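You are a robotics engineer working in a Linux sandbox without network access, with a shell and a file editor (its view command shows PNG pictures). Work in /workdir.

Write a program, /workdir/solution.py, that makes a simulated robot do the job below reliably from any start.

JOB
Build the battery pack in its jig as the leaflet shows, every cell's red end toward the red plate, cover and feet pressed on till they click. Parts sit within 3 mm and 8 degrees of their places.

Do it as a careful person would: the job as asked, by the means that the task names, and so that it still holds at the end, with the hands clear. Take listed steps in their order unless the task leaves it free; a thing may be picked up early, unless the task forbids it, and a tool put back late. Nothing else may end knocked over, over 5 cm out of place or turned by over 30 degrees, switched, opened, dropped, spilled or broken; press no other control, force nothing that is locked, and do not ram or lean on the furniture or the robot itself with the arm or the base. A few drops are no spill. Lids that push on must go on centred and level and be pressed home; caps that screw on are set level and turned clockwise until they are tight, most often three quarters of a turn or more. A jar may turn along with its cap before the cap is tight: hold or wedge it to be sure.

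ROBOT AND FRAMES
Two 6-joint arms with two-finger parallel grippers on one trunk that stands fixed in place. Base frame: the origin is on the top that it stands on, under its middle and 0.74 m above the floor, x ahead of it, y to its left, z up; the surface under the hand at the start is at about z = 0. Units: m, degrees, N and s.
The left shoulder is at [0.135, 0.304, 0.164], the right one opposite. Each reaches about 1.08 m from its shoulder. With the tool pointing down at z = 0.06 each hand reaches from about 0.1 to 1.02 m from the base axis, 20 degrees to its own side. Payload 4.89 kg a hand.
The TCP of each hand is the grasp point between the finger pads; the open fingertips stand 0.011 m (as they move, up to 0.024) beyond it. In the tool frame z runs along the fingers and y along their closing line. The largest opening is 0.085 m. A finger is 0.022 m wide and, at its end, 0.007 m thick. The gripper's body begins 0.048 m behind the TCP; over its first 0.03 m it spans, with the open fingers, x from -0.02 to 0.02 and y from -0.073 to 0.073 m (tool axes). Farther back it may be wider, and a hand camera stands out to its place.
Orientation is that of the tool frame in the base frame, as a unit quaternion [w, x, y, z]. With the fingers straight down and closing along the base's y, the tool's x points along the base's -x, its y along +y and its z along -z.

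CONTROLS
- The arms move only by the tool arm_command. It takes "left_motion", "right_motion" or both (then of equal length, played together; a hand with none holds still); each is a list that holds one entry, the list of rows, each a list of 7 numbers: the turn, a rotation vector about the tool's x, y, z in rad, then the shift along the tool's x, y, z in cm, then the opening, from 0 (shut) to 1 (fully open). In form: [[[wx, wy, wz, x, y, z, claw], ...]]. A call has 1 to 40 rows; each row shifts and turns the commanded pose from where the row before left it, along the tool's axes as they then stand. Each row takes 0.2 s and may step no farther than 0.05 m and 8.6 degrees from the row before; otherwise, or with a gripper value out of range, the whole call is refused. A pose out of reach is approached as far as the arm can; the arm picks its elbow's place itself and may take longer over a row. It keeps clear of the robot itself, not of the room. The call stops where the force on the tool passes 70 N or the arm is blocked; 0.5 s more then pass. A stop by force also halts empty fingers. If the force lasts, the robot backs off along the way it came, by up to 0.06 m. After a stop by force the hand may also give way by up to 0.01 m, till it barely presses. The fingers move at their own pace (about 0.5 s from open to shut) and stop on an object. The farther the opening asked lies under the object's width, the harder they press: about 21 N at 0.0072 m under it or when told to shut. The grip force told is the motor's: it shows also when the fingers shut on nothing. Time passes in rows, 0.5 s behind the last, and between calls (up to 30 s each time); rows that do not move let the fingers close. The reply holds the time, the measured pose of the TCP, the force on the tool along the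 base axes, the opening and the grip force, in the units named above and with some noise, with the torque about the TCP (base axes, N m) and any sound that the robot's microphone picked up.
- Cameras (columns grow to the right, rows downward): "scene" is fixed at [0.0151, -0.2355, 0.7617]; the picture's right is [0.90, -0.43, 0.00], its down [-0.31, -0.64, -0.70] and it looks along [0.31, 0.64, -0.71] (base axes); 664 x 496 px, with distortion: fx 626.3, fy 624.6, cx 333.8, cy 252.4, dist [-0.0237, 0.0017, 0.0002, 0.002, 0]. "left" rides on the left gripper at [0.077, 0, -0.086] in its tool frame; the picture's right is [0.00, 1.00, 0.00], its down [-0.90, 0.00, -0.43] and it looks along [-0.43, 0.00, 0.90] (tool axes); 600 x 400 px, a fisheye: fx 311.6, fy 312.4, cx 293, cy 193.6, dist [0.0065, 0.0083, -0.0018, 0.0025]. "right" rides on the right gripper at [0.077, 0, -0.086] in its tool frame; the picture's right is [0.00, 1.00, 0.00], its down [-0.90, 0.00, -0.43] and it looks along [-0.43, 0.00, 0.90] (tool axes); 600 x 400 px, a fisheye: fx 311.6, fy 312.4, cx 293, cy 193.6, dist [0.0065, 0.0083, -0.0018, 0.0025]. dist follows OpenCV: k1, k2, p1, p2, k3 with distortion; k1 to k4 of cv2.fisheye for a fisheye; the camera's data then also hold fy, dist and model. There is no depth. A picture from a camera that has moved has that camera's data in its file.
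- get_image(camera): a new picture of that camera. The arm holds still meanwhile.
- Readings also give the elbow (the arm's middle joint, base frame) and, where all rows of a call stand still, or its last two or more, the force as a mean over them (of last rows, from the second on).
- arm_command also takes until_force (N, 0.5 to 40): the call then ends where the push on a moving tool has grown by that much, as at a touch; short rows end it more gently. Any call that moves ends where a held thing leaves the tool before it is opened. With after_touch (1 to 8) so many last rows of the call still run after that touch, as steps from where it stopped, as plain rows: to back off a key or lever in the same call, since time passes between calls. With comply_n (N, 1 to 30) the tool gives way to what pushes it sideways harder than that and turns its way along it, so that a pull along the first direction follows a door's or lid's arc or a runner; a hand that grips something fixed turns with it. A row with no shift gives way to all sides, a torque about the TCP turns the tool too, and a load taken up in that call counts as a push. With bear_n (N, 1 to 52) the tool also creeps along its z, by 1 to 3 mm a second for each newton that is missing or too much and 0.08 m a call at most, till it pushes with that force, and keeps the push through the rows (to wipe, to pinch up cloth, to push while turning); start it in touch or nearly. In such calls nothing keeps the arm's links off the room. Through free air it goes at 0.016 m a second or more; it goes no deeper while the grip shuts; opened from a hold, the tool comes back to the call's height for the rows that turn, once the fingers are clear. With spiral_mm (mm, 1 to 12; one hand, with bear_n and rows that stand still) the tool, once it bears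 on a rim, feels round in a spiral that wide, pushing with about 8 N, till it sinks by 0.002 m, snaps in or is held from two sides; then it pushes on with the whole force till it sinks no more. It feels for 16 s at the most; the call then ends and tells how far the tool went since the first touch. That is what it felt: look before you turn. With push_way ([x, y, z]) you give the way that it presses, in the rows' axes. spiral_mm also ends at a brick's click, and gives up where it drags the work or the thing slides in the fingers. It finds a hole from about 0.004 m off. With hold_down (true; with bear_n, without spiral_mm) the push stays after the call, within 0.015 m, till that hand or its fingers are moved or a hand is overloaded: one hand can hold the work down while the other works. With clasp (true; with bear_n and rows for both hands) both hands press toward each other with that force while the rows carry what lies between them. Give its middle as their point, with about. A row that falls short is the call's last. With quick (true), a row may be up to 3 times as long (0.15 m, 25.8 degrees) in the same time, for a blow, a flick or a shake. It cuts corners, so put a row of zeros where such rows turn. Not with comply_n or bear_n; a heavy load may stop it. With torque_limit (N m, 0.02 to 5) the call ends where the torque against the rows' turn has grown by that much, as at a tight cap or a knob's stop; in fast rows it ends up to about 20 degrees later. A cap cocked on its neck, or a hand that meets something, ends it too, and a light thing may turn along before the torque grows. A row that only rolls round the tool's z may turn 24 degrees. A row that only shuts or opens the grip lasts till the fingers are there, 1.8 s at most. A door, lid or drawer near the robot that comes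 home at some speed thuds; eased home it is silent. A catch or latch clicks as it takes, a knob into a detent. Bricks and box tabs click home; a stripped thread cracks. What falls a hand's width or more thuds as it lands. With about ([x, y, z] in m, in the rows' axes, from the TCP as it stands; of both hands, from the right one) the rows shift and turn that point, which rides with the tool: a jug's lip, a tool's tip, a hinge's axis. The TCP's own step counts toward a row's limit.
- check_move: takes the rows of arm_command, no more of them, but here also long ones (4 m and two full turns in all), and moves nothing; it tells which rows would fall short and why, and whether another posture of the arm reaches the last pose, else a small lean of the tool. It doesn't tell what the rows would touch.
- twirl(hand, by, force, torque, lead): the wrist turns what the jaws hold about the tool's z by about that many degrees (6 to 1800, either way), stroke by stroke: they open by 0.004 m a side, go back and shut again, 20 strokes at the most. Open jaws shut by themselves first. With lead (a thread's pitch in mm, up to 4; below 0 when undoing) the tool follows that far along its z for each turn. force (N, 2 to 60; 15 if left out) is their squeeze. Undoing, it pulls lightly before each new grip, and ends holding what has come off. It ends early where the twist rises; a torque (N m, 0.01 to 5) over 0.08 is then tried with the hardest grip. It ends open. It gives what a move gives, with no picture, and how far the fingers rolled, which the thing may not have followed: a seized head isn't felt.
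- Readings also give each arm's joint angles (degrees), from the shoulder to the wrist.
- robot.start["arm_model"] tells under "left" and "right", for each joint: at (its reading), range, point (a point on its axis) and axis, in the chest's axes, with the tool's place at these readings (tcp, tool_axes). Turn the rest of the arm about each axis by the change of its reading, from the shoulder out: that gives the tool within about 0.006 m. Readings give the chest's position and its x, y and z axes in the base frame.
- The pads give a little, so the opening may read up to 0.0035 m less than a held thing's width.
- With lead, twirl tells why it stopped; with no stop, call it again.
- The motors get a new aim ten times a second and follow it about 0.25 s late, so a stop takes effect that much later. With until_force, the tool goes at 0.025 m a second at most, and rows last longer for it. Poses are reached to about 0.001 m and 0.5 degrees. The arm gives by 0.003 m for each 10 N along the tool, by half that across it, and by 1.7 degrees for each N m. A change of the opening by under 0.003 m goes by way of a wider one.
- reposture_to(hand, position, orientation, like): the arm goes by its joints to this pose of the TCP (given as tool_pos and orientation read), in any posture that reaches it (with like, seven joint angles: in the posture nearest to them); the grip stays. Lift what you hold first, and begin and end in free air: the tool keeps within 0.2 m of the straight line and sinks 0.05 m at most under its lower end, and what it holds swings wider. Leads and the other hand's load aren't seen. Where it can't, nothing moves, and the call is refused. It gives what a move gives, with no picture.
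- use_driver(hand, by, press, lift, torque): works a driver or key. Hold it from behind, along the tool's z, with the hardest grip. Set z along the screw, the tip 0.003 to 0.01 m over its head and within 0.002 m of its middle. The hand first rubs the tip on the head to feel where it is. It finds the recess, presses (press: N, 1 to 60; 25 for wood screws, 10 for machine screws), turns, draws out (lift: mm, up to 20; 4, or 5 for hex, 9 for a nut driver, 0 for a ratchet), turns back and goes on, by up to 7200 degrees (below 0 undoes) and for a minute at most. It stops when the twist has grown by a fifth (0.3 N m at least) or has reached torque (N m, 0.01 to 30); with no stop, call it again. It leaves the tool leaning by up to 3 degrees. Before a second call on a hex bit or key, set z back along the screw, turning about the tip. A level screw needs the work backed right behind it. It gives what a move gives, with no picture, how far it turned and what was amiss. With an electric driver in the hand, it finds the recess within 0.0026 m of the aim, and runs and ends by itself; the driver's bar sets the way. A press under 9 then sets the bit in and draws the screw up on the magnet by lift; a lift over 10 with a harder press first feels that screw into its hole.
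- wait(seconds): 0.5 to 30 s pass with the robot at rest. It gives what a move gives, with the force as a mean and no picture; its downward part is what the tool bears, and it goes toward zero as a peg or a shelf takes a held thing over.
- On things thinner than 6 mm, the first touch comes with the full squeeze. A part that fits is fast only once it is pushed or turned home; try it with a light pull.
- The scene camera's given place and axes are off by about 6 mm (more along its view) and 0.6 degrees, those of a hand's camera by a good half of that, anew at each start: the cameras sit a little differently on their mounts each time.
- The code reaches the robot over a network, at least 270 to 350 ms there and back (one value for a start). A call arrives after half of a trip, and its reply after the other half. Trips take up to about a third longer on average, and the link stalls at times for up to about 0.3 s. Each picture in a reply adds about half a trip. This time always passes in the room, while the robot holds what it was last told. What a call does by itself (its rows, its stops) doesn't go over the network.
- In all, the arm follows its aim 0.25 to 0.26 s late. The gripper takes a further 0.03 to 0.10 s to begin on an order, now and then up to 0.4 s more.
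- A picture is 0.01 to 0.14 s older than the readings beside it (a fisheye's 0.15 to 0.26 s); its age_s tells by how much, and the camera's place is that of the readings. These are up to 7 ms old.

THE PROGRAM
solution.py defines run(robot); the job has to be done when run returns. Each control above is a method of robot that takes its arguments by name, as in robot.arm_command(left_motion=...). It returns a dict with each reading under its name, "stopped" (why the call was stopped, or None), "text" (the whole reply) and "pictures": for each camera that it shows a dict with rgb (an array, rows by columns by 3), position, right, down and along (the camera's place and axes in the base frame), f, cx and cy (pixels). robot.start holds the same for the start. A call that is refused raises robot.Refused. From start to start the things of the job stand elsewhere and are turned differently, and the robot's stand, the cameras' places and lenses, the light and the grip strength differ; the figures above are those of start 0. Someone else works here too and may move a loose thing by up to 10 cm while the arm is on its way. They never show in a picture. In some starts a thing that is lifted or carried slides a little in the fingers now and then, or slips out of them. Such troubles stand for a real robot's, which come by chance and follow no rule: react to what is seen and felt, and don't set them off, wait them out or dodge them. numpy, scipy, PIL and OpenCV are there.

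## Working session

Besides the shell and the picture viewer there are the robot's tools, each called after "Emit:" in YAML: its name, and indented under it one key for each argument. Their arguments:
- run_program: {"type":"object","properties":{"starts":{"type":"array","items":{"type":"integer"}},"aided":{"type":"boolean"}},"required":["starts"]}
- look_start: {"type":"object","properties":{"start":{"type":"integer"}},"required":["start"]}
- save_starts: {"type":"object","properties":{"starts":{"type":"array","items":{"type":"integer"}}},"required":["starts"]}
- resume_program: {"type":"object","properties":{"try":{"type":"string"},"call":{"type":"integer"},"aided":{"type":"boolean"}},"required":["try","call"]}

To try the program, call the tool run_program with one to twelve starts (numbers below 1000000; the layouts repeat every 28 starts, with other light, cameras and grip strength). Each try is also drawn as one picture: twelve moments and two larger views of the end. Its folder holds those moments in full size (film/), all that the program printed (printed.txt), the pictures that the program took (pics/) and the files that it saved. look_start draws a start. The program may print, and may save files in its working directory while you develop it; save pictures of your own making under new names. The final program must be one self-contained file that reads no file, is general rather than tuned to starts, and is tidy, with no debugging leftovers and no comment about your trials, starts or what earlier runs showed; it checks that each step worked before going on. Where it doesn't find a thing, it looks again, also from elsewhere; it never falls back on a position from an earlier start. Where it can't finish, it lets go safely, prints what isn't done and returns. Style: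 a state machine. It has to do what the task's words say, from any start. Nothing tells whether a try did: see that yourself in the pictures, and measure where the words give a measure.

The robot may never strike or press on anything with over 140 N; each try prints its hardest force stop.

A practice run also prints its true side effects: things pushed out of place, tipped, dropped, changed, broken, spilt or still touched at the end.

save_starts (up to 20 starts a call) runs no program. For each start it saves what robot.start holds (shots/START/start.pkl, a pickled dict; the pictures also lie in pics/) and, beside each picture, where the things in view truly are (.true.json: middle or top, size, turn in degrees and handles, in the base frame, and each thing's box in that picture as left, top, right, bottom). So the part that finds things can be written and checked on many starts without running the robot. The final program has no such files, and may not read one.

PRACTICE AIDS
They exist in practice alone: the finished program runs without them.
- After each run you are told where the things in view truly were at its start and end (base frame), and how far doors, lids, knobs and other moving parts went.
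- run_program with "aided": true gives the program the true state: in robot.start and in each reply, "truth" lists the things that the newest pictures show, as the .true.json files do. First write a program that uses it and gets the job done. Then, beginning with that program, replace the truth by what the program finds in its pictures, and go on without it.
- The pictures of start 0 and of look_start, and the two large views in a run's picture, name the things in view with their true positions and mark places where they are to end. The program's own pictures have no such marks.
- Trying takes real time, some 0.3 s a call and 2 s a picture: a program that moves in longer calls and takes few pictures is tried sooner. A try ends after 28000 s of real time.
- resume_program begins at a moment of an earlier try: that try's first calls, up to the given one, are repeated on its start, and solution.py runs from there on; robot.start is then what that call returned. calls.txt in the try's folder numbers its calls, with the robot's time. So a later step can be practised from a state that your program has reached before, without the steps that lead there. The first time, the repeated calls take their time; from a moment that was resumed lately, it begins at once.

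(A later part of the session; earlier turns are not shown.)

```bash
cd /workdir; sed -n 140,420p src/g_job.py
```

```text
            self.planner.mishaps[arm].append(tool)
            raise Trouble(f'the {arm.side} hand does not get to the {self.part.kind.name}')
        if hold.pinch.faces is ON_SIDE and hold.pinch.depth <= 5:
            arm.feel(raised(goal, -1.5 * MM), 2, 0.5 * MM)
        # The fingers centre and square the part; it keeps its place only in the plane of the pads.
        hold.grip = hold.grip @ twist(untwist(inverse(tool) @ arm.pose) * (1, 0, 1, 0, 1, 0))
        arm.set_opening(0)
        if not self.holding(hold):
            self.planner.mishaps[arm].append(tool)
        self.confirm(hold)
        arm.load = self.part.kind.box.at(inverse(hold.grip))

    def let_go(self):
        hold, self.hold = self.hold, None
        hold.arm.load = None
        hold.arm.set_opening(max(hold.arm.width, hold.pinch.width * MM) + 4 * MM)
        self.rise(hold.arm)

    def touch(self, point, force):
        """Sets the shut fingertips on the point with the force. Returns how far over it they stopped."""
        things = self.bench.things(but=self.part)
        for arm in (self.arm, self.planner.other(self.arm)):
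            for tool in self.planner.touches(arm, point, things):
                arm.opening = 0
                if self.travel(arm, raised(tool, max(self.planner.clear_height - point[2], 0.015)), tool):
                    arm.slide(raised(tool, 0.013), step=0.006, rest=0)
                    arm.feel(raised(tool, -0.006), force, 0.002)
                    return difference(arm.pose, tool)[2]
        raise Trouble(f'the {self.part.kind.name} cannot be reached with the fingertips')

    def draw(self, way, depth):
        """Draws the fingertips along the way, bearing down by depth on what they touch."""
        steps = np.linspace(0, way, int(norm(way) / MM) + 1)
        self.arm.play(shift(steps - depth * Z) @ self.arm.aim, free=False)

    def push(self, point, force, middle=None):
        """Presses on the point. Given the part's middle, draws an end that stands high off the rib it has caught on."""
        height = self.touch(point, force)
        if middle is not None and height > 3 * MM:
            self.draw(5 * MM * unit((middle - point) * (1, 1, 0)), 4 * MM)
        self.rise(self.arm)
        note('   push %.1f' % (height * 1000), 'clicks', self.link.clicks)
        return height

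    # -- states

    def find_jig(self):
        """Finds the jig in the first pictures or, failing that, in a sweep over the bench."""
        first = [arm.first_picture for arm in self.arms]
        sweep = (picture for y in (0.2, 0.4, 0, 0.3, -0.2) for picture in self.look(np.array([0.3, y, 0]), 0.33))
        for picture in chain([] if self.setbacks else first, sweep):
            jig, score = spot_jig(picture)
            ways = [adjust(way, {picture: find_marks(picture, way, 5 * MM)}) for way in jig @ turn(Z, ALONG)]
            jig, marks, _ = max(ways, key=lambda way: way[1])
            if score > 0.3 and marks >= 3:
                self.bench.jig = jig
                self.planner.furnish(jig)
                return State.CALIBRATE
        raise Trouble('the jig was not found')

    def calibrate(self):
        """Measures on the shell's marks how each camera sits, and makes the two arms agree about the jig."""
        jig, jigs, self.pictures = self.bench.jig, [], []
        for arm in self.arms:
            arm.camera.mount, pictures = np.eye(4), []
            for x, y, distance in CALIBRATION_VIEWS:
                pictures += self.look(carry(jig, (x, y, 0)), distance, [arm], pictures)
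            jig = adjust(jig, {picture: search_marks(picture, jig) for picture in pictures}, [arm.camera])[0]
            jig, marks, miss = adjust(jig, {picture: find_marks(picture, jig, 3 * MM) for picture in pictures}, [arm.camera])
            note('calibrated', arm.side, len(pictures), marks, round(miss, 2), (untwist(arm.camera.mount) * 1000).round(1), (untwist(jig) * 1000).round(1))
            if marks < 25 or miss > 0.7 or norm(untwist(arm.camera.mount)[3:]) > np.radians(2.5):
                raise Trouble(f'the {arm.side} camera does not see the marks in the shell well enough')
            grid = sheet(jig, *BENCH, 0, 0.01)
            arm.camera.grey *= np.median(np.vstack([picture.colours(grid)[picture.shows(grid)] for picture in pictures]), 0)
            jigs.append(jig)
            self.pictures += pictures
        discord = difference(jigs[1], jigs[0])
        if norm(discord[:3]) > 5 * MM or norm(discord[3:]) > np.radians(1.5):
            raise Trouble('the two cameras disagree about the jig')
        self.bench.jig = nudge(jigs[0], discord / 2)
        self.planner.furnish(self.bench.jig)
        for arm, jig in zip(self.arms, jigs):
            arm.camera.stand = self.bench.jig @ inverse(jig)
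            arm.aim = arm.camera.stand @ arm.aim
        self.calibrated = True
        return State.SEARCH

    def search(self):
        """Looks at the lead from three sides, then wherever the bench is least known, until nothing is missing."""
        bench, lead = self.bench, self.lead
        grid = sheet(bench.jig, *bench.stretch(*filter(bench.missing, KINDS)), 0.01, 0.02)
        likely = (self.planner.room.distance(grid) > 0) * (1 if lead is None else np.exp(-norm(grid - lead) / 0.15))
        tried = np.zeros(grid.shape[:2])
        for looks in range(1, MOST_LOOKS + 1):
            views = tried + sum(picture.shows(grid) & (norm(grid - picture.eye) < 0.36) for picture in self.pictures)
            need = cv2.GaussianBlur(0.4 ** views * likely, (0, 0), 3, borderType=cv2.BORDER_CONSTANT)
            hints = [hint.pose[:3, 3] for hint in bench.hints]
            need += sum(np.exp(-norm(grid - hint) / 0.02) for hint in hints) * 0.2 ** tried
            near = lead is not None and looks <= 3
            target = lead if near else grid[np.unravel_index(need.argmax(), need.shape)]
            tried += norm(grid - target) < 0.05
            near = near or any(norm(target - hint) < 0.03 for hint in hints)
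            self.pictures += self.look(target, 0.2 if near else 0.26, unlike=self.pictures[-2 if near else -1:])
            if looks >= (6 if lead is None else 3) and self.pictures:
                bench.survey(self.pictures, caution=np.interp(looks, (3, 8), (0.2, 0)))
                if not any(map(bench.missing, KINDS)):
                    break
        note('searched', looks, [(kind.name, bench.missing(kind)) for kind in KINDS if bench.missing(kind)])
        self.pictures, self.lead, bench.hints = [], None, []
        return State.PLAN

    def plan(self):
        """Chooses the next part and its way: straight to the seat, from hand to hand, or first to a better place."""
        seat, bench, planner = self.seat, self.bench, self.planner
        if seat is None:
            return State.FINISH
        kind, targets = seat.kind, bench.targets(seat.kind)
        planner.clear_height = max(bench.things().corners()[:, 2].max() + 0.012, 0.045)
        occupant = bench.occupant(seat)
        if seat.presses < 2 and (occupant or kind in bench.upset and bench.missing(kind)):
            self.part = occupant or Part(kind, bench.jig @ seat.pose)
            return State.SQUARE if kind.squaring else State.PRESS
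        seat.presses = 0
        waiting = [bench.occupant(other) for other in bench.seats if other.part is None]
        parts = [occupant] if occupant else [part for part in bench.loose(kind) if part not in waiting]
        if not parts:
            bench.upset.add(kind)
            self.setbacks += MOST_SETBACKS // 5
            raise Trouble(f'the {seat.name} was not found')
        for group in ([part for part in parts if part.fallen], [part for part in parts if not part.fallen]):
            ways = [(part, hold) for part in group for hold in planner.carries(part, targets, bench.obstacles(part), kind.drop)]
            ways += [(part, *holds) for part in group if (not ways or part.pose[2, 2] < 0.5)
                     and (holds := planner.relay(part, targets, bench.obstacles(part)))]
            if ways:
                return self.set_out(*min(ways, key=lambda way: way[1].cost + 1.5 * (way[1].arm is not self.arm)), seat)
            for part in group:
                if hold := self.to_clearing(part):
                    return self.set_out(part, hold, None)
        for part in bench.neighbours(parts[0]):
            if hold := self.to_clearing(part):
                return self.set_out(part, hold, None)
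        self.part = parts[0]
        planner.forget_mishaps()
        raise Trouble(f'no grip takes the {kind.name} to its seat', then=State.DISLODGE)

    def set_out(self, part, hold, *goals):
        self.part, self.hold, self.goals = part, hold, list(goals)
        return State.APPROACH

    def to_clearing(self, part):
        """A hold that takes the part to a free place from which it could go on to its seat or, if it lies, be stood up."""
        kind, planner, bench = part.kind, self.planner, self.bench
        things, targets, clearings = bench.obstacles(part), bench.targets(kind), bench.clearings(part)
        for places in clearings:
            for hold in planner.carries(part, planner.handy(kind, places), things, LONGEST_DROP)[:12]:
                moved = Part(kind, hold.target)
                if (planner.carries(moved, targets, things, kind.drop) or planner.relay(moved, targets, things)
                        or moved.pose[2, 2] < 0.5 and planner.carries(moved, clearings[0], things, LONGEST_DROP)):
                    return hold
        return None

    def dislodge(self):
        """Draws the part, by its top, to where a grip might fit it; it is then looked for anew."""
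        self.stand_down()
        part, things = self.part, self.bench.obstacles(self.part)
        axes = part.pose[:3, :3]
        up = axes[:, abs(axes[2]).argmax()]

        def promise(way):
            moved = Part(part.kind, shift(way) @ part.pose, part.fallen)
            fits = any(len(self.planner.picks(arm, pinch, moved, things)[0])
                       for arm, pinch in product(self.arms, part.kind.pinches))
            return min(moved.core.gap(things), 0) + 3 * MM * fits

        ways = unit(np.cross(up, turn(Z, np.arange(0, 360, 45) + 20 * self.setbacks)[:, :3, 0]))
        way = max((*ways * 0.008, *ways * 0.016), key=promise)
        note('  dislodge', (way * 1000).round(), promise(way))
        self.touch(part.pose[:3, 3] + Z * min(part.kind.half / (abs(axes[2]) + 1e-9)), 3)
        self.draw(way, MM)
        self.rise(self.arm)
        return State.RECOVER

    def approach(self):
        """Hovers over the part and makes sure that it is still there, unless a new search has just confirmed that."""
        hold, part = self.hold, self.part
        arm, pick = hold.arm, part.pose @ hold.grip
        arm.set_opening(hold.pinch.opening)
        note(self.seat.name, arm.side, 'pinch', part.kind.pinches.index(hold.pinch), 'cost %.1f drop %.1f' % (hold.cost, hold.drop * 1000), [type(g).__name__ for g in self.goals])
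        if not self.travel(arm, pick @ shift(-HOVER * Z), pick, *self.planner.lifted(arm, pick[None], 0.04, arm.opening)):
            return State.PLAN
        above, place = self.delivery(hold)
        if self.route(arm, arm.linkage.joints(above), [place]) is None:
            self.planner.mishaps[arm].append(place)
            note('  undeliverable')
            return State.PLAN
        match = fit(part.kind, part.pose, [arm.picture()], part.kind.sliding, self.bench.things(but=part))
        note('  hover', (difference(match.pose, part.pose) * 1000).round(1)[[0, 1, 5]], round(match.seen, 2), round(match.found, 2), true_near(self, match.pose))
        if match.found > 0.5 and Part(part.kind, match.pose).apart(part) < 3.5 * MM:
            part.pose = match.pose
        elif self.doubted is None or self.doubted.apart(part) > 2 * MM:
            self.doubted = part
            self.bench.phantoms.append(part)
            raise Trouble(f'the {part.kind.name} is not where it was seen')
        self.doubted = None
        return State.GRASP

    def grasp(self):
        try:
            self.take(self.hold, self.part.pose)
        except Trouble as trouble:
            self.fumbles += 1
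            raise Trouble(trouble, then=State.DISLODGE if self.part.fallen and self.fumbles % 3 == 0 else None)
        self.fumbles = 0
        self.rise(self.hold.arm)
        self.confirm(self.hold)
        return State.CARRY

    def carry(self):
        """Takes the part over its next goal."""
        hold, goal = self.hold, self.goals[0]
        if not self.travel(hold.arm, *self.delivery(hold)):
            raise Trouble(f'the {hold.arm.side} arm cannot take the {self.part.kind.name} there')
        self.confirm(hold)
        return State.SET_DOWN if goal is None else State.INSERT if goal is self.seat else State.HAND_OVER

    def hand_over(self):
        giver, taker = self.hold, self.goals[0]
        pose = giver.arm.pose @ inverse(giver.grip)
        taker.arm.opening = taker.pinch.opening
        if not self.travel(taker.arm, pose @ taker.grip @ shift(-1.5 * HOVER * Z), pose @ taker.grip):
            raise Trouble(f'the {taker.arm.side} hand cannot reach the other')
        self.confirm(giver)
        idle = taker
        try:
            self.take(taker, pose)
            self.hold, self.goals, idle = taker, self.goals[1:], giver
        finally:
            idle.arm.load = None
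            idle.arm.set_opening(idle.pinch.opening)
            idle.arm.slide(idle.arm.aim @ shift(-1.5 * HOVER * Z), step=0.006)
        self.confirm(taker)
        return State.CARRY

    def set_down(self):
        """Stands the part on the bench, to be found and taken anew."""
        hold = self.hold
        place = raised(hold.target @ hold.grip, hold.drop)
        hold.arm.slide(raised(place, 0.01), step=0.01)
        hold.arm.feel(place if hold.drop else raised(place, -2 * MM), 3, 0.002)
        self.let_go()
        self.bench.forget(self.part)
        self.lead, self.part = hold.target[:3, 3], None
        self.setbacks += 1
        return State.SEARCH

    def insert(self):
        """Looks once more at the shell and at the part in the fingers, then feels the part into its seat."""
        hold, seat = self.hold, self.seat
        arm, kind = hold.arm, seat.kind
        picture, held = arm.picture(), arm.pose @ inverse(hold.grip)
        match = fit(kind, held, [picture], looseness(arm.pose, (2, 0.3, 1.5), (0.3, 5, 0.5)))
        slid = (norm(difference(match.pose, held).reshape(2, 3)) > (3.5 * MM, np.radians(6))).any()
        unslid = fit(kind, held, [picture], looseness(arm.pose, (0.5, 0.3, 0.5), (0.3, 0.7, 0.5)))
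        if slid and match.seen > 0.25 and match.found > max(0.6, unslid.found + 0.15):
            hold.grip = inverse(match.pose) @ arm.pose
        jig, marks, _ = adjust(self.bench.jig, {picture: find_marks(picture, self.bench.jig, 2 * MM)}, reach=2 * MM)
        target = shift(0.7 * (marks >= 3) * difference(jig @ seat.pose, hold.target)[:3]) @ hold.target
        note('  w', arm.width, 'in hand', (untwist(inverse(arm.pose) @ match.pose @ inverse(held) @ arm.pose) * 1000).round(1), round(match.seen, 2), round(match.found, 2), round(unslid.found, 2), 'jig', marks, (difference(target, hold.target)[:2] * 1000).round(1), true_near(self, held))
        place = target @ hold.grip
        height = seat.rim + 1.5 * MM - kind.underside(target)
        arm.slide(raised(place, height), step=0.01)
        arm.settle(raised(place, height), target, np.maximum(kind.slack, (0.5, 0.5, 0, 0, 0, 0)))
        for across, along in FEELERS:
            aside = shift(target[:3, :2] @ (across * MM, along * MM)) @ place
            arm.slide(raised(aside, height), step=0.002, rest=0)
            arm.feel(raised(aside, hold.drop or -3 * MM), 8, 0.001)
            self.confirm(hold)
            height = difference(arm.pose, place)[2] + 1.5 * MM
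            note('  feel', round(hold.drop * 1000, 1), (difference(arm.pose, place)[:3] * 1000).round(1), 'clicks', self.link.clicks)
            if height < hold.drop + 3 * MM or kind is FOOT and self.link.clicks > self.clicks:
                break
```

```bash
cd /workdir; ls runs | sed 's/.*start//' | sort -n | uniq | tr '\n' ' '; echo; ls shots | sort -n | tr '\n' ' '; echo; awk 'length>130' solution.py | wc -l; grep -n "note(\|true_near\|open(" solution.py; md5sum solution.py; cp solution.py dev/final_v6.py; cp -r src dev/src_v6; df -h /workdir | tail -1
```

```text
0 1 2 3 4 5 6 7 8 9 10 11 12 13 14 15 16 17 19 20 22 24 27 28 31 33 36 38 42 45 48 57 60 65 68 69 74 77 81 108 113 140 142 143 145 146 147 148 150 155 156 160 162 168 176 179 182 183 185 187 188 190 192 194 195 224 230 232 233 236 238 239 240 243 244 246 248 
0 1 2 3 4 5 6 7 8 9 10 11 12 13 14 15 16 17 18 19 20 21 22 23 24 25 26 27 238 
0
805923b47f60ba06b48abfb3f1fa598d  solution.py
/dev/vda        252G  7.4G   74G  10% /
```

Emit:
run_program:
  starts: [266,294,253,254,255,259,262,263,265,269,273,278]

```text
start 266: the program ran to its end; ended at 1166 s after 726 calls; force stops 0; side effects: none; picture: runs/047_start266/film.png
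truly, at the start (base frame, m): black contact plate middle [0.235, 0.448, 0.013], turned -23.0 degrees; blue contact plate middle [0.161, 0.479, 0.013], turned -23.0 degrees; yellow contact plate middle [0.272, 0.432, 0.013], turned -23.0 degrees; red contact plate middle [0.198, 0.463, 0.013], turned -23.0 degrees; green protection board middle [0.394, 0.172, 0.016], turned -88.0 degrees; white thermal fuse middle [0.309, 0.417, 0.013], turned -113.0 degrees; teal lithium cell middle [0.331, 0.267, 0.013], turned 2.0 degrees; teal lithium cell middle [0.333, 0.228, 0.013], turned 2.0 degrees; teal lithium cell middle [0.335, 0.189, 0.013], turned -178.0 degrees; teal lithium cell middle [0.336, 0.15, 0.013], turned 2.0 degrees; teal lithium cell middle [0.338, 0.111, 0.013], turned -178.0 degrees; teal lithium cell middle [0.339, 0.072, 0.013], turned 2.0 degrees; pack cover middle [0.466, 0.208, 0.009], turned -87.0 degrees; pack foot middle [0.363, 0.525, 0.006], turned -58.0 degrees; pack foot middle [0.341, 0.32, 0.006], turned -123.0 degrees; contact rack middle [0.235, 0.448, 0.005], turned -113.0 degrees
truly, at the end (base frame, m): black contact plate middle [0.236, 0.328, 0.018], turned -90.0 degrees; blue contact plate middle [0.236, 0.256, 0.018], turned 90.0 degrees; yellow contact plate middle [0.237, 0.183, 0.018], turned -90.0 degrees; red contact plate middle [0.236, 0.11, 0.018], turned -90.0 degrees; green protection board middle [0.262, 0.255, 0.02], turned -90.0 degrees; white thermal fuse middle [0.262, 0.151, 0.018], turned -90.0 degrees; teal lithium cell middle [0.247, 0.22, 0.018], turned -90.0 degrees; teal lithium cell middle [0.248, 0.146, 0.018], turned -90.0 degrees; teal lithium cell middle [0.227, 0.292, 0.018], turned -90.0 degrees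; teal lithium cell middle [0.226, 0.219, 0.018], turned -90.0 degrees; teal lithium cell middle [0.248, 0.292, 0.018], turned -90.0 degrees; teal lithium cell middle [0.226, 0.147, 0.018], turned -90.0 degrees; pack cover middle [0.24, 0.22, 0.025], turned -90.0 degrees; pack foot middle [0.232, 0.122, 0.036], turned 13.0 degrees; pack foot middle [0.232, 0.318, 0.036], turned -133.0 degrees; green main board middle [0.445, -0.3, 0.018], turned -90.0 degrees
The battery pack is built.

start 294: the program ran to its end; ended at 1769 s after 1588 calls; force stops 0; side effects: none; picture: runs/047_start294/film.png
truly, at the start (base frame, m): black contact plate middle [0.235, 0.448, 0.013], turned -23.0 degrees; blue contact plate middle [0.161, 0.479, 0.013], turned -23.0 degrees; yellow contact plate middle [0.272, 0.432, 0.013], turned -23.0 degrees; red contact plate middle [0.198, 0.463, 0.013], turned -23.0 degrees; green protection board middle [0.394, 0.172, 0.016], turned -88.0 degrees; white thermal fuse middle [0.309, 0.417, 0.013], turned -113.0 degrees; teal lithium cell middle [0.331, 0.267, 0.013], turned 2.0 degrees; teal lithium cell middle [0.333, 0.228, 0.013], turned 2.0 degrees; teal lithium cell middle [0.335, 0.189, 0.013], turned -178.0 degrees; teal lithium cell middle [0.336, 0.15, 0.013], turned 2.0 degrees; teal lithium cell middle [0.338, 0.111, 0.013], turned -178.0 degrees; teal lithium cell middle [0.339, 0.072, 0.013], turned 2.0 degrees; pack cover middle [0.466, 0.208, 0.009], turned -87.0 degrees; pack foot middle [0.363, 0.525, 0.006], turned -58.0 degrees; pack foot middle [0.341, 0.32, 0.006], turned -123.0 degrees; slim netbook battery middle [0.467, -0.055, 0.006], turned -90.0 degrees
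truly, at the end (base frame, m): black contact plate middle [0.237, 0.329, 0.018], turned -90.0 degrees; blue contact plate middle [0.159, 0.481, 0.013], turned -22.0 degrees; yellow contact plate middle [0.236, 0.183, 0.018], turned -90.0 degrees; red contact plate middle [0.237, 0.111, 0.018], turned -90.0 degrees; green protection board middle [0.394, 0.172, 0.016], turned -88.0 degrees; white thermal fuse middle [0.308, 0.418, 0.013], turned -112.0 degrees; teal lithium cell middle [0.331, 0.267, 0.013], turned 2.0 degrees; teal lithium cell middle [0.333, 0.228, 0.013], turned 2.0 degrees; teal lithium cell middle [0.335, 0.189, 0.013], turned -178.0 degrees; teal lithium cell middle [0.336, 0.15, 0.013], turned 2.0 degrees; teal lithium cell middle [0.338, 0.111, 0.013], turned -178.0 degrees; teal lithium cell middle [0.339, 0.072, 0.013], turned 2.0 degrees; pack cover middle [0.466, 0.208, 0.009], turned -87.0 degrees; pack foot middle [0.363, 0.525, 0.006], turned -58.0 degrees; pack foot middle [0.341, 0.32, 0.006], turned -123.0 degrees; green main board middle [0.445, -0.3, 0.018], turned -90.0 degrees
APPROACH: the blue plate is not where it was seen
GRASP: the blue plate is not between the fingers
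GRASP: the blue plate is not between the fingers
GRASP: the blue plate is not between the fingers
PLAN: no grip takes the blue plate to its seat
DISLODGE: the blue plate cannot be reached with the fingertips
PLAN: no grip takes the blue plate to its seat
DISLODGE: the blue plate cannot be reached with the fingertips
PLAN: no grip takes the blue plate to its seat
DISLODGE: the blue plate cannot be reached with the fingertips
PLAN: no grip takes the blue plate to its seat
DISLODGE: the blue plate cannot be reached with the fingertips
PLAN: no grip takes the blue plate to its seat
DISLODGE: the blue plate cannot be reached with the fingertips
PLAN: no grip takes the blue plate to its seat
DISLODGE: the blue plate cannot be reached with the fingertips
PLAN: no grip takes the blue plate to its seat
DISLODGE: the blue plate cannot be reached with the fingertips
PLAN: no grip takes the blue plate to its seat
DISLODGE: the blue plate cannot be reached with the fingertips
Not done: blue plate, board, fuse, back cell 1, back cell 2, back cell 3, front cell 1, front cell 2, front cell 3, cover, foot 1, foot 2.

start 253: the program ran to its end; ended at 891 s after 545 calls; force stops 0; side effects: none; picture: runs/047_start253/film.png
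truly, at the start (base frame, m): black contact plate middle [0.337, 0.416, 0.013], turned -17.0 degrees; blue contact plate middle [0.261, 0.439, 0.013], turned -17.0 degrees; yellow contact plate middle [0.375, 0.404, 0.013], turned -17.0 degrees; red contact plate middle [0.299, 0.427, 0.013], turned -17.0 degrees; green protection board middle [0.403, 0.167, 0.016], turned -84.0 degrees; white thermal fuse middle [0.413, 0.392, 0.013], turned -107.0 degrees; teal lithium cell middle [0.334, 0.257, 0.013], turned 6.0 degrees; teal lithium cell middle [0.338, 0.219, 0.013], turned 6.0 degrees; teal lithium cell middle [0.342, 0.18, 0.013], turned -174.0 degrees; teal lithium cell middle [0.346, 0.141, 0.013], turned 6.0 degrees; teal lithium cell middle [0.351, 0.102, 0.013], turned -174.0 degrees; teal lithium cell middle [0.355, 0.063, 0.013], turned 6.0 degrees; pack cover middle [0.472, 0.22, 0.009], turned -90.0 degrees; pack foot middle [0.385, 0.314, 0.006], turned -93.0 degrees; pack foot middle [0.482, 0.477, 0.006], turned -78.0 degrees; contact rack middle [0.337, 0.416, 0.005], turned -107.0 degrees
truly, at the end (base frame, m): black contact plate middle [0.237, 0.33, 0.018], turned -90.0 degrees; blue contact plate middle [0.237, 0.257, 0.018], turned -90.0 degrees; yellow contact plate middle [0.237, 0.184, 0.018], turned 90.0 degrees; red contact plate middle [0.237, 0.111, 0.018], turned -91.0 degrees; green protection board middle [0.262, 0.255, 0.02], turned -90.0 degrees; white thermal fuse middle [0.261, 0.152, 0.018], turned -90.0 degrees; teal lithium cell middle [0.247, 0.148, 0.018], turned -90.0 degrees; teal lithium cell middle [0.226, 0.294, 0.018], turned -90.0 degrees; teal lithium cell middle [0.247, 0.22, 0.018], turned -90.0 degrees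; teal lithium cell middle [0.226, 0.221, 0.018], turned -90.0 degrees; teal lithium cell middle [0.247, 0.293, 0.018], turned -90.0 degrees; teal lithium cell middle [0.226, 0.148, 0.018], turned -90.0 degrees; pack cover middle [0.24, 0.22, 0.025], turned -90.0 degrees; pack foot middle [0.232, 0.318, 0.036], turned -99.0 degrees; pack foot middle [0.232, 0.122, 0.036], turned -142.0 degrees; green main board middle [0.445, -0.3, 0.018], turned -90.0 degrees
CARRY: the left arm was stopped: stopped in row 7 (left hand): the held thing left the tool; the commanded pose is now the measured one
The battery pack is built.

start 254: the program ran to its end; ended at 975 s after 583 calls; force stops 0; side effects: none; picture: runs/047_start254/film.png
truly, at the start (base frame, m): black contact plate middle [0.32, 0.421, 0.013], turned -11.0 degrees; blue contact plate middle [0.241, 0.436, 0.013], turned -11.0 degrees; yellow contact plate middle [0.359, 0.414, 0.013], turned -11.0 degrees; red contact plate middle [0.281, 0.428, 0.013], turned -11.0 degrees; green protection board middle [0.4, 0.165, 0.016], turned -94.0 degrees; white thermal fuse middle [0.398, 0.406, 0.013], turned -101.0 degrees; teal lithium cell middle [0.347, 0.266, 0.013], turned -4.0 degrees; teal lithium cell middle [0.345, 0.227, 0.013], turned -4.0 degrees; teal lithium cell middle [0.342, 0.188, 0.013], turned 176.0 degrees; teal lithium cell middle [0.34, 0.149, 0.013], turned -4.0 degrees; teal lithium cell middle [0.337, 0.11, 0.013], turned 176.0 degrees; teal lithium cell middle [0.335, 0.071, 0.013], turned -4.0 degrees; pack cover middle [0.472, 0.22, 0.009], turned -90.0 degrees; pack foot middle [0.416, 0.343, 0.006], turned -93.0 degrees; pack foot middle [0.467,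 0.38, 0.006], turned -65.0 degrees; slim netbook battery middle [0.467, -0.055, 0.006], turned -90.0 degrees
truly, at the end (base frame, m): green protection board middle [0.262, 0.255, 0.02], turned -90.0 degrees; pack cover middle [0.24, 0.22, 0.025], turned -90.0 degrees; pack foot middle [0.232, 0.318, 0.036], turned -102.0 degrees; pack foot middle [0.232, 0.122, 0.036], turned 150.0 degrees; green main board middle [0.445, -0.3, 0.018], turned -90.0 degrees; netbook leaflet middle [0.614, -0.28, 0.133], turned -90.0 degrees; board rest middle [0.445, -0.3, 0.006], turned -90.0 degrees; blue netbook chassis middle [0.288, -0.3, 0.014], turned -90.0 degrees; blower fan middle [0.378, -0.098, 0.005], turned -86.0 degrees; slim netbook battery middle [0.467, -0.055, 0.006], turned -90.0 degrees; copper heat sink middle [0.251, -0.06, 0.01], turned -90.0 degrees; blower fan middle [0.378, -0.012, 0.005], turned -94.0 degrees; heat sink rest middle [0.255, -0.06, 0.006], turned -90.0 degrees; grey netbook speaker middle [0.458, -0.505, 0.005], turned -95.0 degrees; card rest middle [0.282, -0.548, 0.006], turned -90.0 degrees
APPROACH: the foot is not where it was seen
CARRY: the right arm was stopped: stopped in row 8 (right hand): the held thing left the tool; the commanded pose is now the measured one
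PRESS: the foot 2 does not click and may be upside down
The battery pack is built.

start 255: the program ran to its end; ended at 781 s after 468 calls; force stops 0; side effects: none; picture: runs/047_start255/film.png
truly, at the start (base frame, m): black contact plate middle [0.341, 0.459, 0.013], turned 20.0 degrees; blue contact plate middle [0.266, 0.431, 0.013], turned 20.0 degrees; yellow contact plate middle [0.378, 0.473, 0.013], turned 20.0 degrees; red contact plate middle [0.303, 0.445, 0.013], turned 20.0 degrees; green protection board middle [0.409, 0.225, 0.016], turned -92.0 degrees; white thermal fuse middle [0.416, 0.487, 0.013], turned -70.0 degrees; teal lithium cell middle [0.354, 0.325, 0.013], turned -2.0 degrees; teal lithium cell middle [0.352, 0.286, 0.013], turned -2.0 degrees; teal lithium cell middle [0.351, 0.247, 0.013], turned 178.0 degrees; teal lithium cell middle [0.349, 0.208, 0.013], turned -2.0 degrees; teal lithium cell middle [0.347, 0.169, 0.013], turned 178.0 degrees; teal lithium cell middle [0.346, 0.13, 0.013], turned -2.0 degrees; pack cover middle [0.473, 0.215, 0.009], turned -91.0 degrees; pack foot middle [0.496, 0.376, 0.006], turned -100.0 degrees; pack foot middle [0.486, 0.502, 0.006], turned -89.0 degrees; slim netbook battery middle [0.467, -0.055, 0.006], turned -90.0 degrees
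truly, at the end (base frame, m): black contact plate middle [0.237, 0.329, 0.018], turned 90.0 degrees; blue contact plate middle [0.237, 0.256, 0.018], turned 91.0 degrees; red contact plate middle [0.236, 0.111, 0.018], turned -90.0 degrees; green protection board middle [0.262, 0.255, 0.02], turned -90.0 degrees; teal lithium cell middle [0.247, 0.147, 0.018], turned -90.0 degrees; teal lithium cell middle [0.226, 0.293, 0.018], turned -90.0 degrees; teal lithium cell middle [0.248, 0.22, 0.018], turned -90.0 degrees; teal lithium cell middle [0.226, 0.22, 0.018], turned -90.0 degrees; teal lithium cell middle [0.247, 0.293, 0.018], turned -90.0 degrees; teal lithium cell middle [0.226, 0.147, 0.018], turned -90.0 degrees; pack cover middle [0.24, 0.22, 0.025], turned -90.0 degrees; pack foot middle [0.233, 0.318, 0.036], turned -65.0 degrees; pack foot middle [0.232, 0.122, 0.036], turned -17.0 degrees; green main board middle [0.445, -0.3, 0.018], turned -90.0 degrees; netbook leaflet middle [0.614, -0.28, 0.133], turned -90.0 degrees; board rest middle [0.445, -0.3, 0.006], turned -90.0 degrees
The battery pack is built.

start 259: the program ran to its end; ended at 808 s after 476 calls; force stops 0; side effects: none; picture: runs/047_start259/film.png
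truly, at the start (base frame, m): black contact plate middle [0.341, 0.443, 0.013], turned 1.0 degrees; blue contact plate middle [0.261, 0.442, 0.013], turned 1.0 degrees; yellow contact plate middle [0.381, 0.444, 0.013], turned 1.0 degrees; red contact plate middle [0.301, 0.442, 0.013], turned 1.0 degrees; green protection board middle [0.388, 0.256, 0.016], turned -87.0 degrees; white thermal fuse middle [0.421, 0.444, 0.013], turned -89.0 degrees; teal lithium cell middle [0.325, 0.35, 0.013], turned 3.0 degrees; teal lithium cell middle [0.327, 0.312, 0.013], turned 3.0 degrees; teal lithium cell middle [0.329, 0.273, 0.013], turned -177.0 degrees; teal lithium cell middle [0.33, 0.234, 0.013], turned 3.0 degrees; teal lithium cell middle [0.332, 0.195, 0.013], turned -177.0 degrees; teal lithium cell middle [0.334, 0.156, 0.013], turned 3.0 degrees; pack cover middle [0.452, 0.248, 0.009], turned -92.0 degrees; pack foot middle [0.475, 0.406, 0.006], turned -62.0 degrees; pack foot middle [0.438, 0.512, 0.006], turned -66.0 degrees; contact rack middle [0.341, 0.443, 0.005], turned -89.0 degrees
truly, at the end (base frame, m): black contact plate middle [0.237, 0.329, 0.018], turned 90.0 degrees; blue contact plate middle [0.237, 0.256, 0.018], turned -90.0 degrees; yellow contact plate middle [0.237, 0.183, 0.018], turned 90.0 degrees; red contact plate middle [0.236, 0.111, 0.018], turned -90.0 degrees; green protection board middle [0.262, 0.255, 0.02], turned -90.0 degrees; white thermal fuse middle [0.262, 0.151, 0.018], turned -90.0 degrees; teal lithium cell middle [0.227, 0.147, 0.018], turned -90.0 degrees; teal lithium cell middle [0.226, 0.22, 0.018], turned -90.0 degrees; teal lithium cell middle [0.248, 0.22, 0.018], turned -90.0 degrees; teal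 lithium cell middle [0.248, 0.147, 0.018], turned -90.0 degrees; teal lithium cell middle [0.247, 0.293, 0.018], turned -90.0 degrees; pack cover middle [0.24, 0.22, 0.025], turned -90.0 degrees; pack foot middle [0.232, 0.318, 0.036], turned -27.0 degrees; pack foot middle [0.233, 0.122, 0.036], turned 6.0 degrees; green main board middle [0.445, -0.3, 0.018], turned -90.0 degrees; netbook leaflet middle [0.614, -0.28, 0.133], turned -90.0 degrees
The battery pack is built.

start 262: the program ran to its end; ended at 789 s after 479 calls; force stops 0; side effects: none; picture: runs/047_start262/film.png
truly, at the start (base frame, m): black contact plate middle [0.342, 0.459, 0.013], turned 24.0 degrees; blue contact plate middle [0.269, 0.426, 0.013], turned 24.0 degrees; yellow contact plate middle [0.378, 0.475, 0.013], turned 24.0 degrees; red contact plate middle [0.305, 0.442, 0.013], turned 24.0 degrees; green protection board middle [0.401, 0.235, 0.016], turned -91.0 degrees; white thermal fuse middle [0.415, 0.492, 0.013], turned -66.0 degrees; teal lithium cell middle [0.344, 0.333, 0.013], turned -1.0 degrees; teal lithium cell middle [0.343, 0.294, 0.013], turned -1.0 degrees; teal lithium cell middle [0.342, 0.255, 0.013], turned 179.0 degrees; teal lithium cell middle [0.342, 0.216, 0.013], turned -1.0 degrees; teal lithium cell middle [0.341, 0.177, 0.013], turned 179.0 degrees; teal lithium cell middle [0.34, 0.138, 0.013], turned -1.0 degrees; pack cover middle [0.47, 0.247, 0.009], turned -90.0 degrees; pack foot middle [0.498, 0.417, 0.006], turned -108.0 degrees; pack foot middle [0.513, 0.469, 0.006], turned -90.0 degrees; blower fan middle [0.378, -0.012, 0.005], turned -94.0 degrees
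truly, at the end (base frame, m): black contact plate middle [0.236, 0.329, 0.018], turned 90.0 degrees; blue contact plate middle [0.237, 0.257, 0.018], turned 90.0 degrees; yellow contact plate middle [0.237, 0.184, 0.018], turned 90.0 degrees; red contact plate middle [0.237, 0.111, 0.018], turned -90.0 degrees; green protection board middle [0.262, 0.256, 0.02], turned -90.0 degrees; white thermal fuse middle [0.261, 0.153, 0.018], turned -90.0 degrees; teal lithium cell middle [0.226, 0.148, 0.018], turned -90.0 degrees; teal lithium cell middle [0.247, 0.148, 0.018], turned -90.0 degrees; teal lithium cell middle [0.247, 0.221, 0.018], turned -90.0 degrees; teal lithium cell middle [0.226, 0.294, 0.018], turned -90.0 degrees; teal lithium cell middle [0.247, 0.293, 0.018], turned -90.0 degrees; teal lithium cell middle [0.226, 0.221, 0.018], turned -90.0 degrees; pack cover middle [0.24, 0.22, 0.025], turned -90.0 degrees; pack foot middle [0.232, 0.318, 0.036], turned -36.0 degrees; pack foot middle [0.232, 0.122, 0.036], turned -154.0 degrees; green main board middle [0.445, -0.3, 0.018], turned -90.0 degrees
The battery pack is built.

start 263: the program ran to its end; ended at 901 s after 543 calls; force stops 0; side effects: none; picture: runs/047_start263/film.png
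truly, at the start (base frame, m): black contact plate middle [0.305, 0.407, 0.013], turned 9.0 degrees; blue contact plate middle [0.225, 0.395, 0.013], turned 9.0 degrees; yellow contact plate middle [0.344, 0.413, 0.013], turned 9.0 degrees; red contact plate middle [0.265, 0.401, 0.013], turned 9.0 degrees; green protection board middle [0.394, 0.225, 0.016], turned -85.0 degrees; white thermal fuse middle [0.384, 0.419, 0.013], turned -81.0 degrees; teal lithium cell middle [0.326, 0.316, 0.013], turned 5.0 degrees; teal lithium cell middle [0.33, 0.278, 0.013], turned 5.0 degrees; teal lithium cell middle [0.333, 0.239, 0.013], turned -175.0 degrees; teal lithium cell middle [0.337, 0.2, 0.013], turned 5.0 degrees; teal lithium cell middle [0.34, 0.161, 0.013], turned -175.0 degrees; teal lithium cell middle [0.344, 0.122, 0.013], turned 5.0 degrees; pack cover middle [0.465, 0.221, 0.009], turned -88.0 degrees; pack foot middle [0.464, 0.409, 0.006], turned -60.0 degrees; pack foot middle [0.376, 0.501, 0.006], turned -65.0 degrees; contact rack middle [0.305, 0.407, 0.005], turned -81.0 degrees
truly, at the end (base frame, m): black contact plate middle [0.237, 0.33, 0.018], turned 90.0 degrees; blue contact plate middle [0.237, 0.257, 0.018], turned 90.0 degrees; yellow contact plate middle [0.237, 0.184, 0.018], turned 90.0 degrees; red contact plate middle [0.237, 0.111, 0.018], turned -90.0 degrees; green protection board middle [0.262, 0.255, 0.02], turned -90.0 degrees; white thermal fuse middle [0.262, 0.153, 0.018], turned -90.0 degrees; teal lithium cell middle [0.226, 0.147, 0.018], turned -90.0 degrees; teal lithium cell middle [0.248, 0.147, 0.018], turned -90.0 degrees; teal lithium cell middle [0.226, 0.293, 0.018], turned -90.0 degrees; teal lithium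 cell middle [0.248, 0.293, 0.018], turned -90.0 degrees; teal lithium cell middle [0.226, 0.221, 0.018], turned -90.0 degrees; pack cover middle [0.24, 0.22, 0.025], turned -90.0 degrees; pack foot middle [0.233, 0.318, 0.036], turned -28.0 degrees; pack foot middle [0.232, 0.122, 0.036], turned 9.0 degrees; green main board middle [0.445, -0.3, 0.018], turned -90.0 degrees; netbook leaflet middle [0.614, -0.28, 0.133], turned -90.0 degrees
The battery pack is built.

start 265: the program ran to its end; ended at 853 s after 539 calls; force stops 0; side effects: none; picture: runs/047_start265/film.png
truly, at the start (base frame, m): black contact plate middle [0.347, 0.433, 0.013], turned -11.0 degrees; blue contact plate middle [0.268, 0.449, 0.013], turned -11.0 degrees; yellow contact plate middle [0.386, 0.426, 0.013], turned -11.0 degrees; red contact plate middle [0.307, 0.441, 0.013], turned -11.0 degrees; green protection board middle [0.407, 0.208, 0.016], turned -90.0 degrees; white thermal fuse middle [0.425, 0.418, 0.013], turned -101.0 degrees; teal lithium cell middle [0.349, 0.305, 0.013], turned 0.0 degrees; teal lithium cell middle [0.348, 0.266, 0.013], turned 0.0 degrees; teal lithium cell middle [0.348, 0.227, 0.013], turned 180.0 degrees; teal lithium cell middle [0.348, 0.188, 0.013], turned 0.0 degrees; teal lithium cell middle [0.348, 0.149, 0.013], turned 180.0 degrees; teal lithium cell middle [0.347, 0.11, 0.013], turned 0.0 degrees; pack cover middle [0.467, 0.238, 0.009], turned -89.0 degrees; pack foot middle [0.356, 0.52, 0.006], turned -85.0 degrees; pack foot middle [0.455, 0.514, 0.006], turned -67.0 degrees; contact rack middle [0.347, 0.433, 0.005], turned -101.0 degrees
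truly, at the end (base frame, m): black contact plate middle [0.236, 0.329, 0.018], turned 90.0 degrees; blue contact plate middle [0.237, 0.257, 0.018], turned -90.0 degrees; yellow contact plate middle [0.236, 0.184, 0.018], turned 90.0 degrees; red contact plate middle [0.236, 0.111, 0.018], turned -90.0 degrees; green protection board middle [0.261, 0.255, 0.02], turned -90.0 degrees; white thermal fuse middle [0.262, 0.152, 0.018], turned -90.0 degrees; teal lithium cell middle [0.248, 0.147, 0.018], turned -90.0 degrees; teal lithium cell middle [0.226, 0.293, 0.018], turned -90.0 degrees; teal lithium cell middle [0.248, 0.221, 0.018], turned -90.0 degrees; teal lithium cell middle [0.226, 0.22, 0.018], turned -90.0 degrees; teal lithium cell middle [0.247, 0.293, 0.018], turned -90.0 degrees; teal lithium cell middle [0.226, 0.148, 0.018], turned -90.0 degrees; pack cover middle [0.24, 0.22, 0.025], turned -90.0 degrees; pack foot middle [0.232, 0.318, 0.036], turned -59.0 degrees; pack foot middle [0.233, 0.122, 0.036], turned 6.0 degrees; green main board middle [0.445, -0.3, 0.018], turned -90.0 degrees
The battery pack is built.

start 269: the program ran to its end; ended at 961 s after 558 calls; force stops 0; side effects: none; picture: runs/047_start269/film.png
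truly, at the start (base frame, m): black contact plate middle [0.329, 0.456, 0.013], turned 30.0 degrees; blue contact plate middle [0.26, 0.416, 0.013], turned 30.0 degrees; yellow contact plate middle [0.364, 0.476, 0.013], turned 30.0 degrees; red contact plate middle [0.295, 0.436, 0.013], turned 30.0 degrees; green protection board middle [0.417, 0.19, 0.016], turned -90.0 degrees; white thermal fuse middle [0.399, 0.496, 0.013], turned -60.0 degrees; teal lithium cell middle [0.358, 0.287, 0.013], turned 0.0 degrees; teal lithium cell middle [0.358, 0.248, 0.013], turned 0.0 degrees; teal lithium cell middle [0.358, 0.209, 0.013], turned -180.0 degrees; teal lithium cell middle [0.359, 0.17, 0.013], turned 0.0 degrees; teal lithium cell middle [0.359, 0.131, 0.013], turned -180.0 degrees; teal lithium cell middle [0.359, 0.092, 0.013], turned 0.0 degrees; pack cover middle [0.472, 0.22, 0.009], turned -90.0 degrees; pack foot middle [0.495, 0.412, 0.006], turned -78.0 degrees; pack foot middle [0.462, 0.376, 0.006], turned -113.0 degrees; contact rack middle [0.329, 0.456, 0.005], turned -60.0 degrees
truly, at the end (base frame, m): black contact plate middle [0.237, 0.329, 0.018], turned 90.0 degrees; blue contact plate middle [0.237, 0.257, 0.018], turned 90.0 degrees; yellow contact plate middle [0.237, 0.184, 0.018], turned 90.0 degrees; red contact plate middle [0.237, 0.11, 0.018], turned -90.0 degrees; green protection board middle [0.262, 0.256, 0.02], turned -90.0 degrees; white thermal fuse middle [0.262, 0.152, 0.018], turned -90.0 degrees; teal lithium cell middle [0.247, 0.147, 0.018], turned -90.0 degrees; teal lithium cell middle [0.226, 0.293, 0.018], turned -90.0 degrees; teal lithium cell middle [0.247, 0.221, 0.018], turned -90.0 degrees; teal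 lithium cell middle [0.226, 0.22, 0.018], turned -90.0 degrees; teal lithium cell middle [0.247, 0.293, 0.018], turned -90.0 degrees; teal lithium cell middle [0.226, 0.147, 0.018], turned -90.0 degrees; pack cover middle [0.24, 0.22, 0.025], turned -90.0 degrees; pack foot middle [0.233, 0.122, 0.036], turned -158.0 degrees; pack foot middle [0.232, 0.318, 0.036], turned -95.0 degrees; green main board middle [0.445, -0.3, 0.018], turned -90.0 degrees
CARRY: the yellow plate is not between the fingers
GRASP: the right arm was stopped: stopped in row 7 (right hand): the held thing left the tool; the commanded pose is now the measured one
The battery pack is built.

start 273: the program ran to its end; ended at 931 s after 560 calls; force stops 0; side effects: none; picture: runs/047_start273/film.png
truly, at the start (base frame, m): black contact plate middle [0.302, 0.445, 0.013], turned 25.0 degrees; blue contact plate middle [0.229, 0.412, 0.013], turned 25.0 degrees; yellow contact plate middle [0.338, 0.462, 0.013], turned 25.0 degrees; red contact plate middle [0.266, 0.428, 0.013], turned 25.0 degrees; green protection board middle [0.396, 0.212, 0.016], turned -83.0 degrees; white thermal fuse middle [0.375, 0.479, 0.013], turned -65.0 degrees; teal lithium cell middle [0.325, 0.301, 0.013], turned 7.0 degrees; teal lithium cell middle [0.33, 0.263, 0.013], turned 7.0 degrees; teal lithium cell middle [0.335, 0.224, 0.013], turned -173.0 degrees; teal lithium cell middle [0.34, 0.185, 0.013], turned 7.0 degrees; teal lithium cell middle [0.345, 0.147, 0.013], turned -173.0 degrees; teal lithium cell middle [0.35, 0.108, 0.013], turned 7.0 degrees; pack cover middle [0.472, 0.22, 0.009], turned -90.0 degrees; pack foot middle [0.469, 0.4, 0.006], turned -107.0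 degrees; pack foot middle [0.45, 0.476, 0.006], turned -85.0 degrees; contact rack middle [0.302, 0.445, 0.005], turned -65.0 degrees
truly, at the end (base frame, m): black contact plate middle [0.237, 0.33, 0.018], turned 90.0 degrees; blue contact plate middle [0.237, 0.257, 0.018], turned 90.0 degrees; yellow contact plate middle [0.237, 0.184, 0.018], turned 90.0 degrees; red contact plate middle [0.237, 0.111, 0.018], turned -90.0 degrees; green protection board middle [0.262, 0.255, 0.02], turned -90.0 degrees; white thermal fuse middle [0.262, 0.152, 0.018], turned -90.0 degrees; teal lithium cell middle [0.248, 0.147, 0.018], turned -90.0 degrees; teal lithium cell middle [0.226, 0.294, 0.018], turned -90.0 degrees; teal lithium cell middle [0.247, 0.22, 0.018], turned -90.0 degrees; teal lithium cell middle [0.226, 0.22, 0.018], turned -89.0 degrees; teal lithium cell middle [0.247, 0.293, 0.018], turned -90.0 degrees; teal lithium cell middle [0.226, 0.148, 0.018], turned -90.0 degrees; pack cover middle [0.24, 0.22, 0.025], turned -90.0 degrees; pack foot middle [0.232, 0.318, 0.036], turned -74.0 degrees; pack foot middle [0.232, 0.122, 0.036], turned -13.0 degrees; green main board middle [0.445, -0.3, 0.018], turned -90.0 degrees
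CARRY: the right arm was stopped: stopped in row 8 (right hand): the held thing left the tool; the commanded pose is now the measured one
The battery pack is built.

start 278: the program ran to its end; ended at 803 s after 498 calls; force stops 0; side effects: none; picture: runs/047_start278/film.png
truly, at the start (base frame, m): black contact plate middle [0.342, 0.449, 0.013], turned -22.0 degrees; blue contact plate middle [0.268, 0.48, 0.013], turned -22.0 degrees; yellow contact plate middle [0.379, 0.434, 0.013], turned -22.0 degrees; red contact plate middle [0.305, 0.464, 0.013], turned -22.0 degrees; green protection board middle [0.402, 0.195, 0.016], turned -89.0 degrees; white thermal fuse middle [0.416, 0.418, 0.013], turned -112.0 degrees; teal lithium cell middle [0.341, 0.291, 0.013], turned 1.0 degrees; teal lithium cell middle [0.342, 0.252, 0.013], turned 1.0 degrees; teal lithium cell middle [0.343, 0.213, 0.013], turned -179.0 degrees; teal lithium cell middle [0.343, 0.174, 0.013], turned 1.0 degrees; teal lithium cell middle [0.344, 0.135, 0.013], turned -179.0 degrees; teal lithium cell middle [0.345, 0.096, 0.013], turned 1.0 degrees; pack cover middle [0.464, 0.245, 0.009], turned -91.0 degrees; pack foot middle [0.5, 0.397, 0.006], turned -79.0 degrees; pack foot middle [0.361, 0.345, 0.006], turned -102.0 degrees; contact rack middle [0.342, 0.449, 0.005], turned -112.0 degrees
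truly, at the end (base frame, m): black contact plate middle [0.236, 0.33, 0.018], turned 90.0 degrees; blue contact plate middle [0.236, 0.257, 0.018], turned -90.0 degrees; yellow contact plate middle [0.237, 0.184, 0.018], turned 90.0 degrees; red contact plate middle [0.236, 0.111, 0.018], turned -90.0 degrees; green protection board middle [0.261, 0.255, 0.02], turned -90.0 degrees; white thermal fuse middle [0.261, 0.152, 0.018], turned -90.0 degrees; teal lithium cell middle [0.247, 0.148, 0.018], turned -90.0 degrees; teal lithium cell middle [0.226, 0.293, 0.018], turned -90.0 degrees; teal lithium cell middle [0.247, 0.22, 0.018], turned -90.0 degrees; teal lithium cell middle [0.226, 0.22, 0.018], turned -90.0 degrees; teal lithium cell middle [0.226, 0.148, 0.018], turned -90.0 degrees; pack cover middle [0.24, 0.22, 0.025], turned -90.0 degrees; pack foot middle [0.232, 0.122, 0.036], turned -143.0 degrees; pack foot middle [0.232, 0.318, 0.036], turned -111.0 degrees; green main board middle [0.445, -0.3, 0.018], turned -90.0 degrees; netbook leaflet middle [0.614, -0.28, 0.133], turned -90.0 degrees
GRASP: the right arm was stopped: stopped in row 8 (right hand): the held thing left the tool; the commanded pose is now the measured one
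The battery pack is built.
```

```bash
cd /workdir; md5sum solution.py dev/final_v6.py; ls runs/047_start294 runs/047_start294/pics | tr '\n' ' '; echo; head -5 runs/047_start294/calls.txt | cut -c1-300; wc -l runs/047_start294/calls.txt; awk '{print $0}' runs/047_start294/calls.txt | grep -n "get_image" | cut -c1-120 | head -80
```

```text
805923b47f60ba06b48abfb3f1fa598d  solution.py
805923b47f60ba06b48abfb3f1fa598d  dev/final_v6.py
runs/047_start294: calls.txt film film.png pics printed.txt solution.py  runs/047_start294/pics: 000_left.json 000_left.png 000_right.json 000_right.png 000_scene.json 000_scene.png 006_left.json 006_left.png 010_left.json 010_left.png 013_left.json 013_left.png 019_left.json 019_left.png 023_left.json 023_left.png 030_right.json 030_right.png 033_right.json 033_right.png 037_right.json 037_right.png 041_right.json 041_right.png 044_right.json 044_right.png 048_right.json 048_right.png 052_right.json 052_right.png 057_right.json 057_right.png 063_right.json 063_right.png 077_right.json 077_right.png 100_right.json 100_right.png 106_right.json 106_right.png 1074_left.json 1074_left.png 1077_left.json 1077_left.png 1080_left.json 1080_left.png 114_right.json 114_right.png 1210_left.json 1210_left.png 1213_left.json 1213_left.png 1216_left.json 1216_left.png 1366_left.json 1366_left.png 1369_left.json 1369_left.png 1372_left.json 1372_left.png 137_right.json 137_right.png 151_left.json 151_left.png 1522_left.json 1522_left.png 1525_left.json 1525_left.png 1528_left.json 1528_left.png 162_left.json 162_left.png 189_left.json 189_left.png 260_right.json 260_right.png 266_right.json 266_right.png 269_right.json 269_right.png 272_right.json 272_right.png 322_right.json 322_right.png 333_right.json 333_right.png 336_right.json 336_right.png 340_right.json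 340_right.png 389_right.json 389_right.png 398_right.json 398_right.png 401_right.json 401_right.png 405_right.json 405_right.png 453_right.json 453_right.png 465_right.json 465_right.png 468_right.json 468_right.png 471_right.json 471_right.png 644_left.json 644_left.png 647_left.json 647_left.png 650_left.json 650_left.png 801_left.json 801_left.png 804_left.json 804_left.png 807_left.json 807_left.png 938_left.json 938_left.png 941_left.json 941_left.png 944_left.json 944_left.png 
1 3.1 s check_move
2 6.2 s arm_command
3 6.5 s check_move
4 9.1 s arm_command
5 9.4 s get_image
1588 runs/047_start294/calls.txt
5:5 9.4 s get_image
8:8 13.9 s get_image
11:11 18.3 s get_image
15:15 29.0 s get_image
18:18 33.1 s get_image
23:23 46.8 s get_image
26:26 51.2 s get_image
29:29 55.5 s get_image
32:32 59.7 s get_image
35:35 62.4 s get_image
38:38 69.0 s get_image
41:41 73.6 s get_image
44:44 92.2 s get_image
49:49 102.7 s get_image
60:60 119.9 s get_image
79:79 151.5 s get_image
84:84 157.2 s get_image
91:91 169.2 s get_image
111:111 202.1 s get_image
123:123 221.2 s get_image
133:133 235.6 s get_image
157:157 273.2 s get_image
224:224 350.9 s get_image
229:229 357.4 s get_image
232:232 361.5 s get_image
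235:235 368.1 s get_image
282:282 425.4 s get_image
293:293 441.1 s get_image
296:296 445.1 s get_image
299:299 451.8 s get_image
346:346 510.0 s get_image
355:355 523.5 s get_image
358:358 527.7 s get_image
361:361 534.4 s get_image
408:408 591.5 s get_image
419:419 607.3 s get_image
422:422 611.4 s get_image
425:425 618.1 s get_image
593:593 792.3 s get_image
596:596 799.1 s get_image
599:599 803.2 s get_image
747:747 945.6 s get_image
750:750 952.4 s get_image
753:753 956.5 s get_image
881:881 1074.1 s get_image
884:884 1080.8 s get_image
887:887 1085.0 s get_image
1015:1015 1208.5 s get_image
1018:1018 1215.3 s get_image
1021:1021 1219.4 s get_image
1149:1149 1341.0 s get_image
1152:1152 1347.8 s get_image
1155:1155 1351.9 s get_image
1303:1303 1494.2 s get_image
1306:1306 1500.9 s get_image
1309:1309 1505.0 s get_image
1457:1457 1646.4 s get_image
1460:1460 1653.2 s get_image
1463:1463 1657.2 s get_image
```

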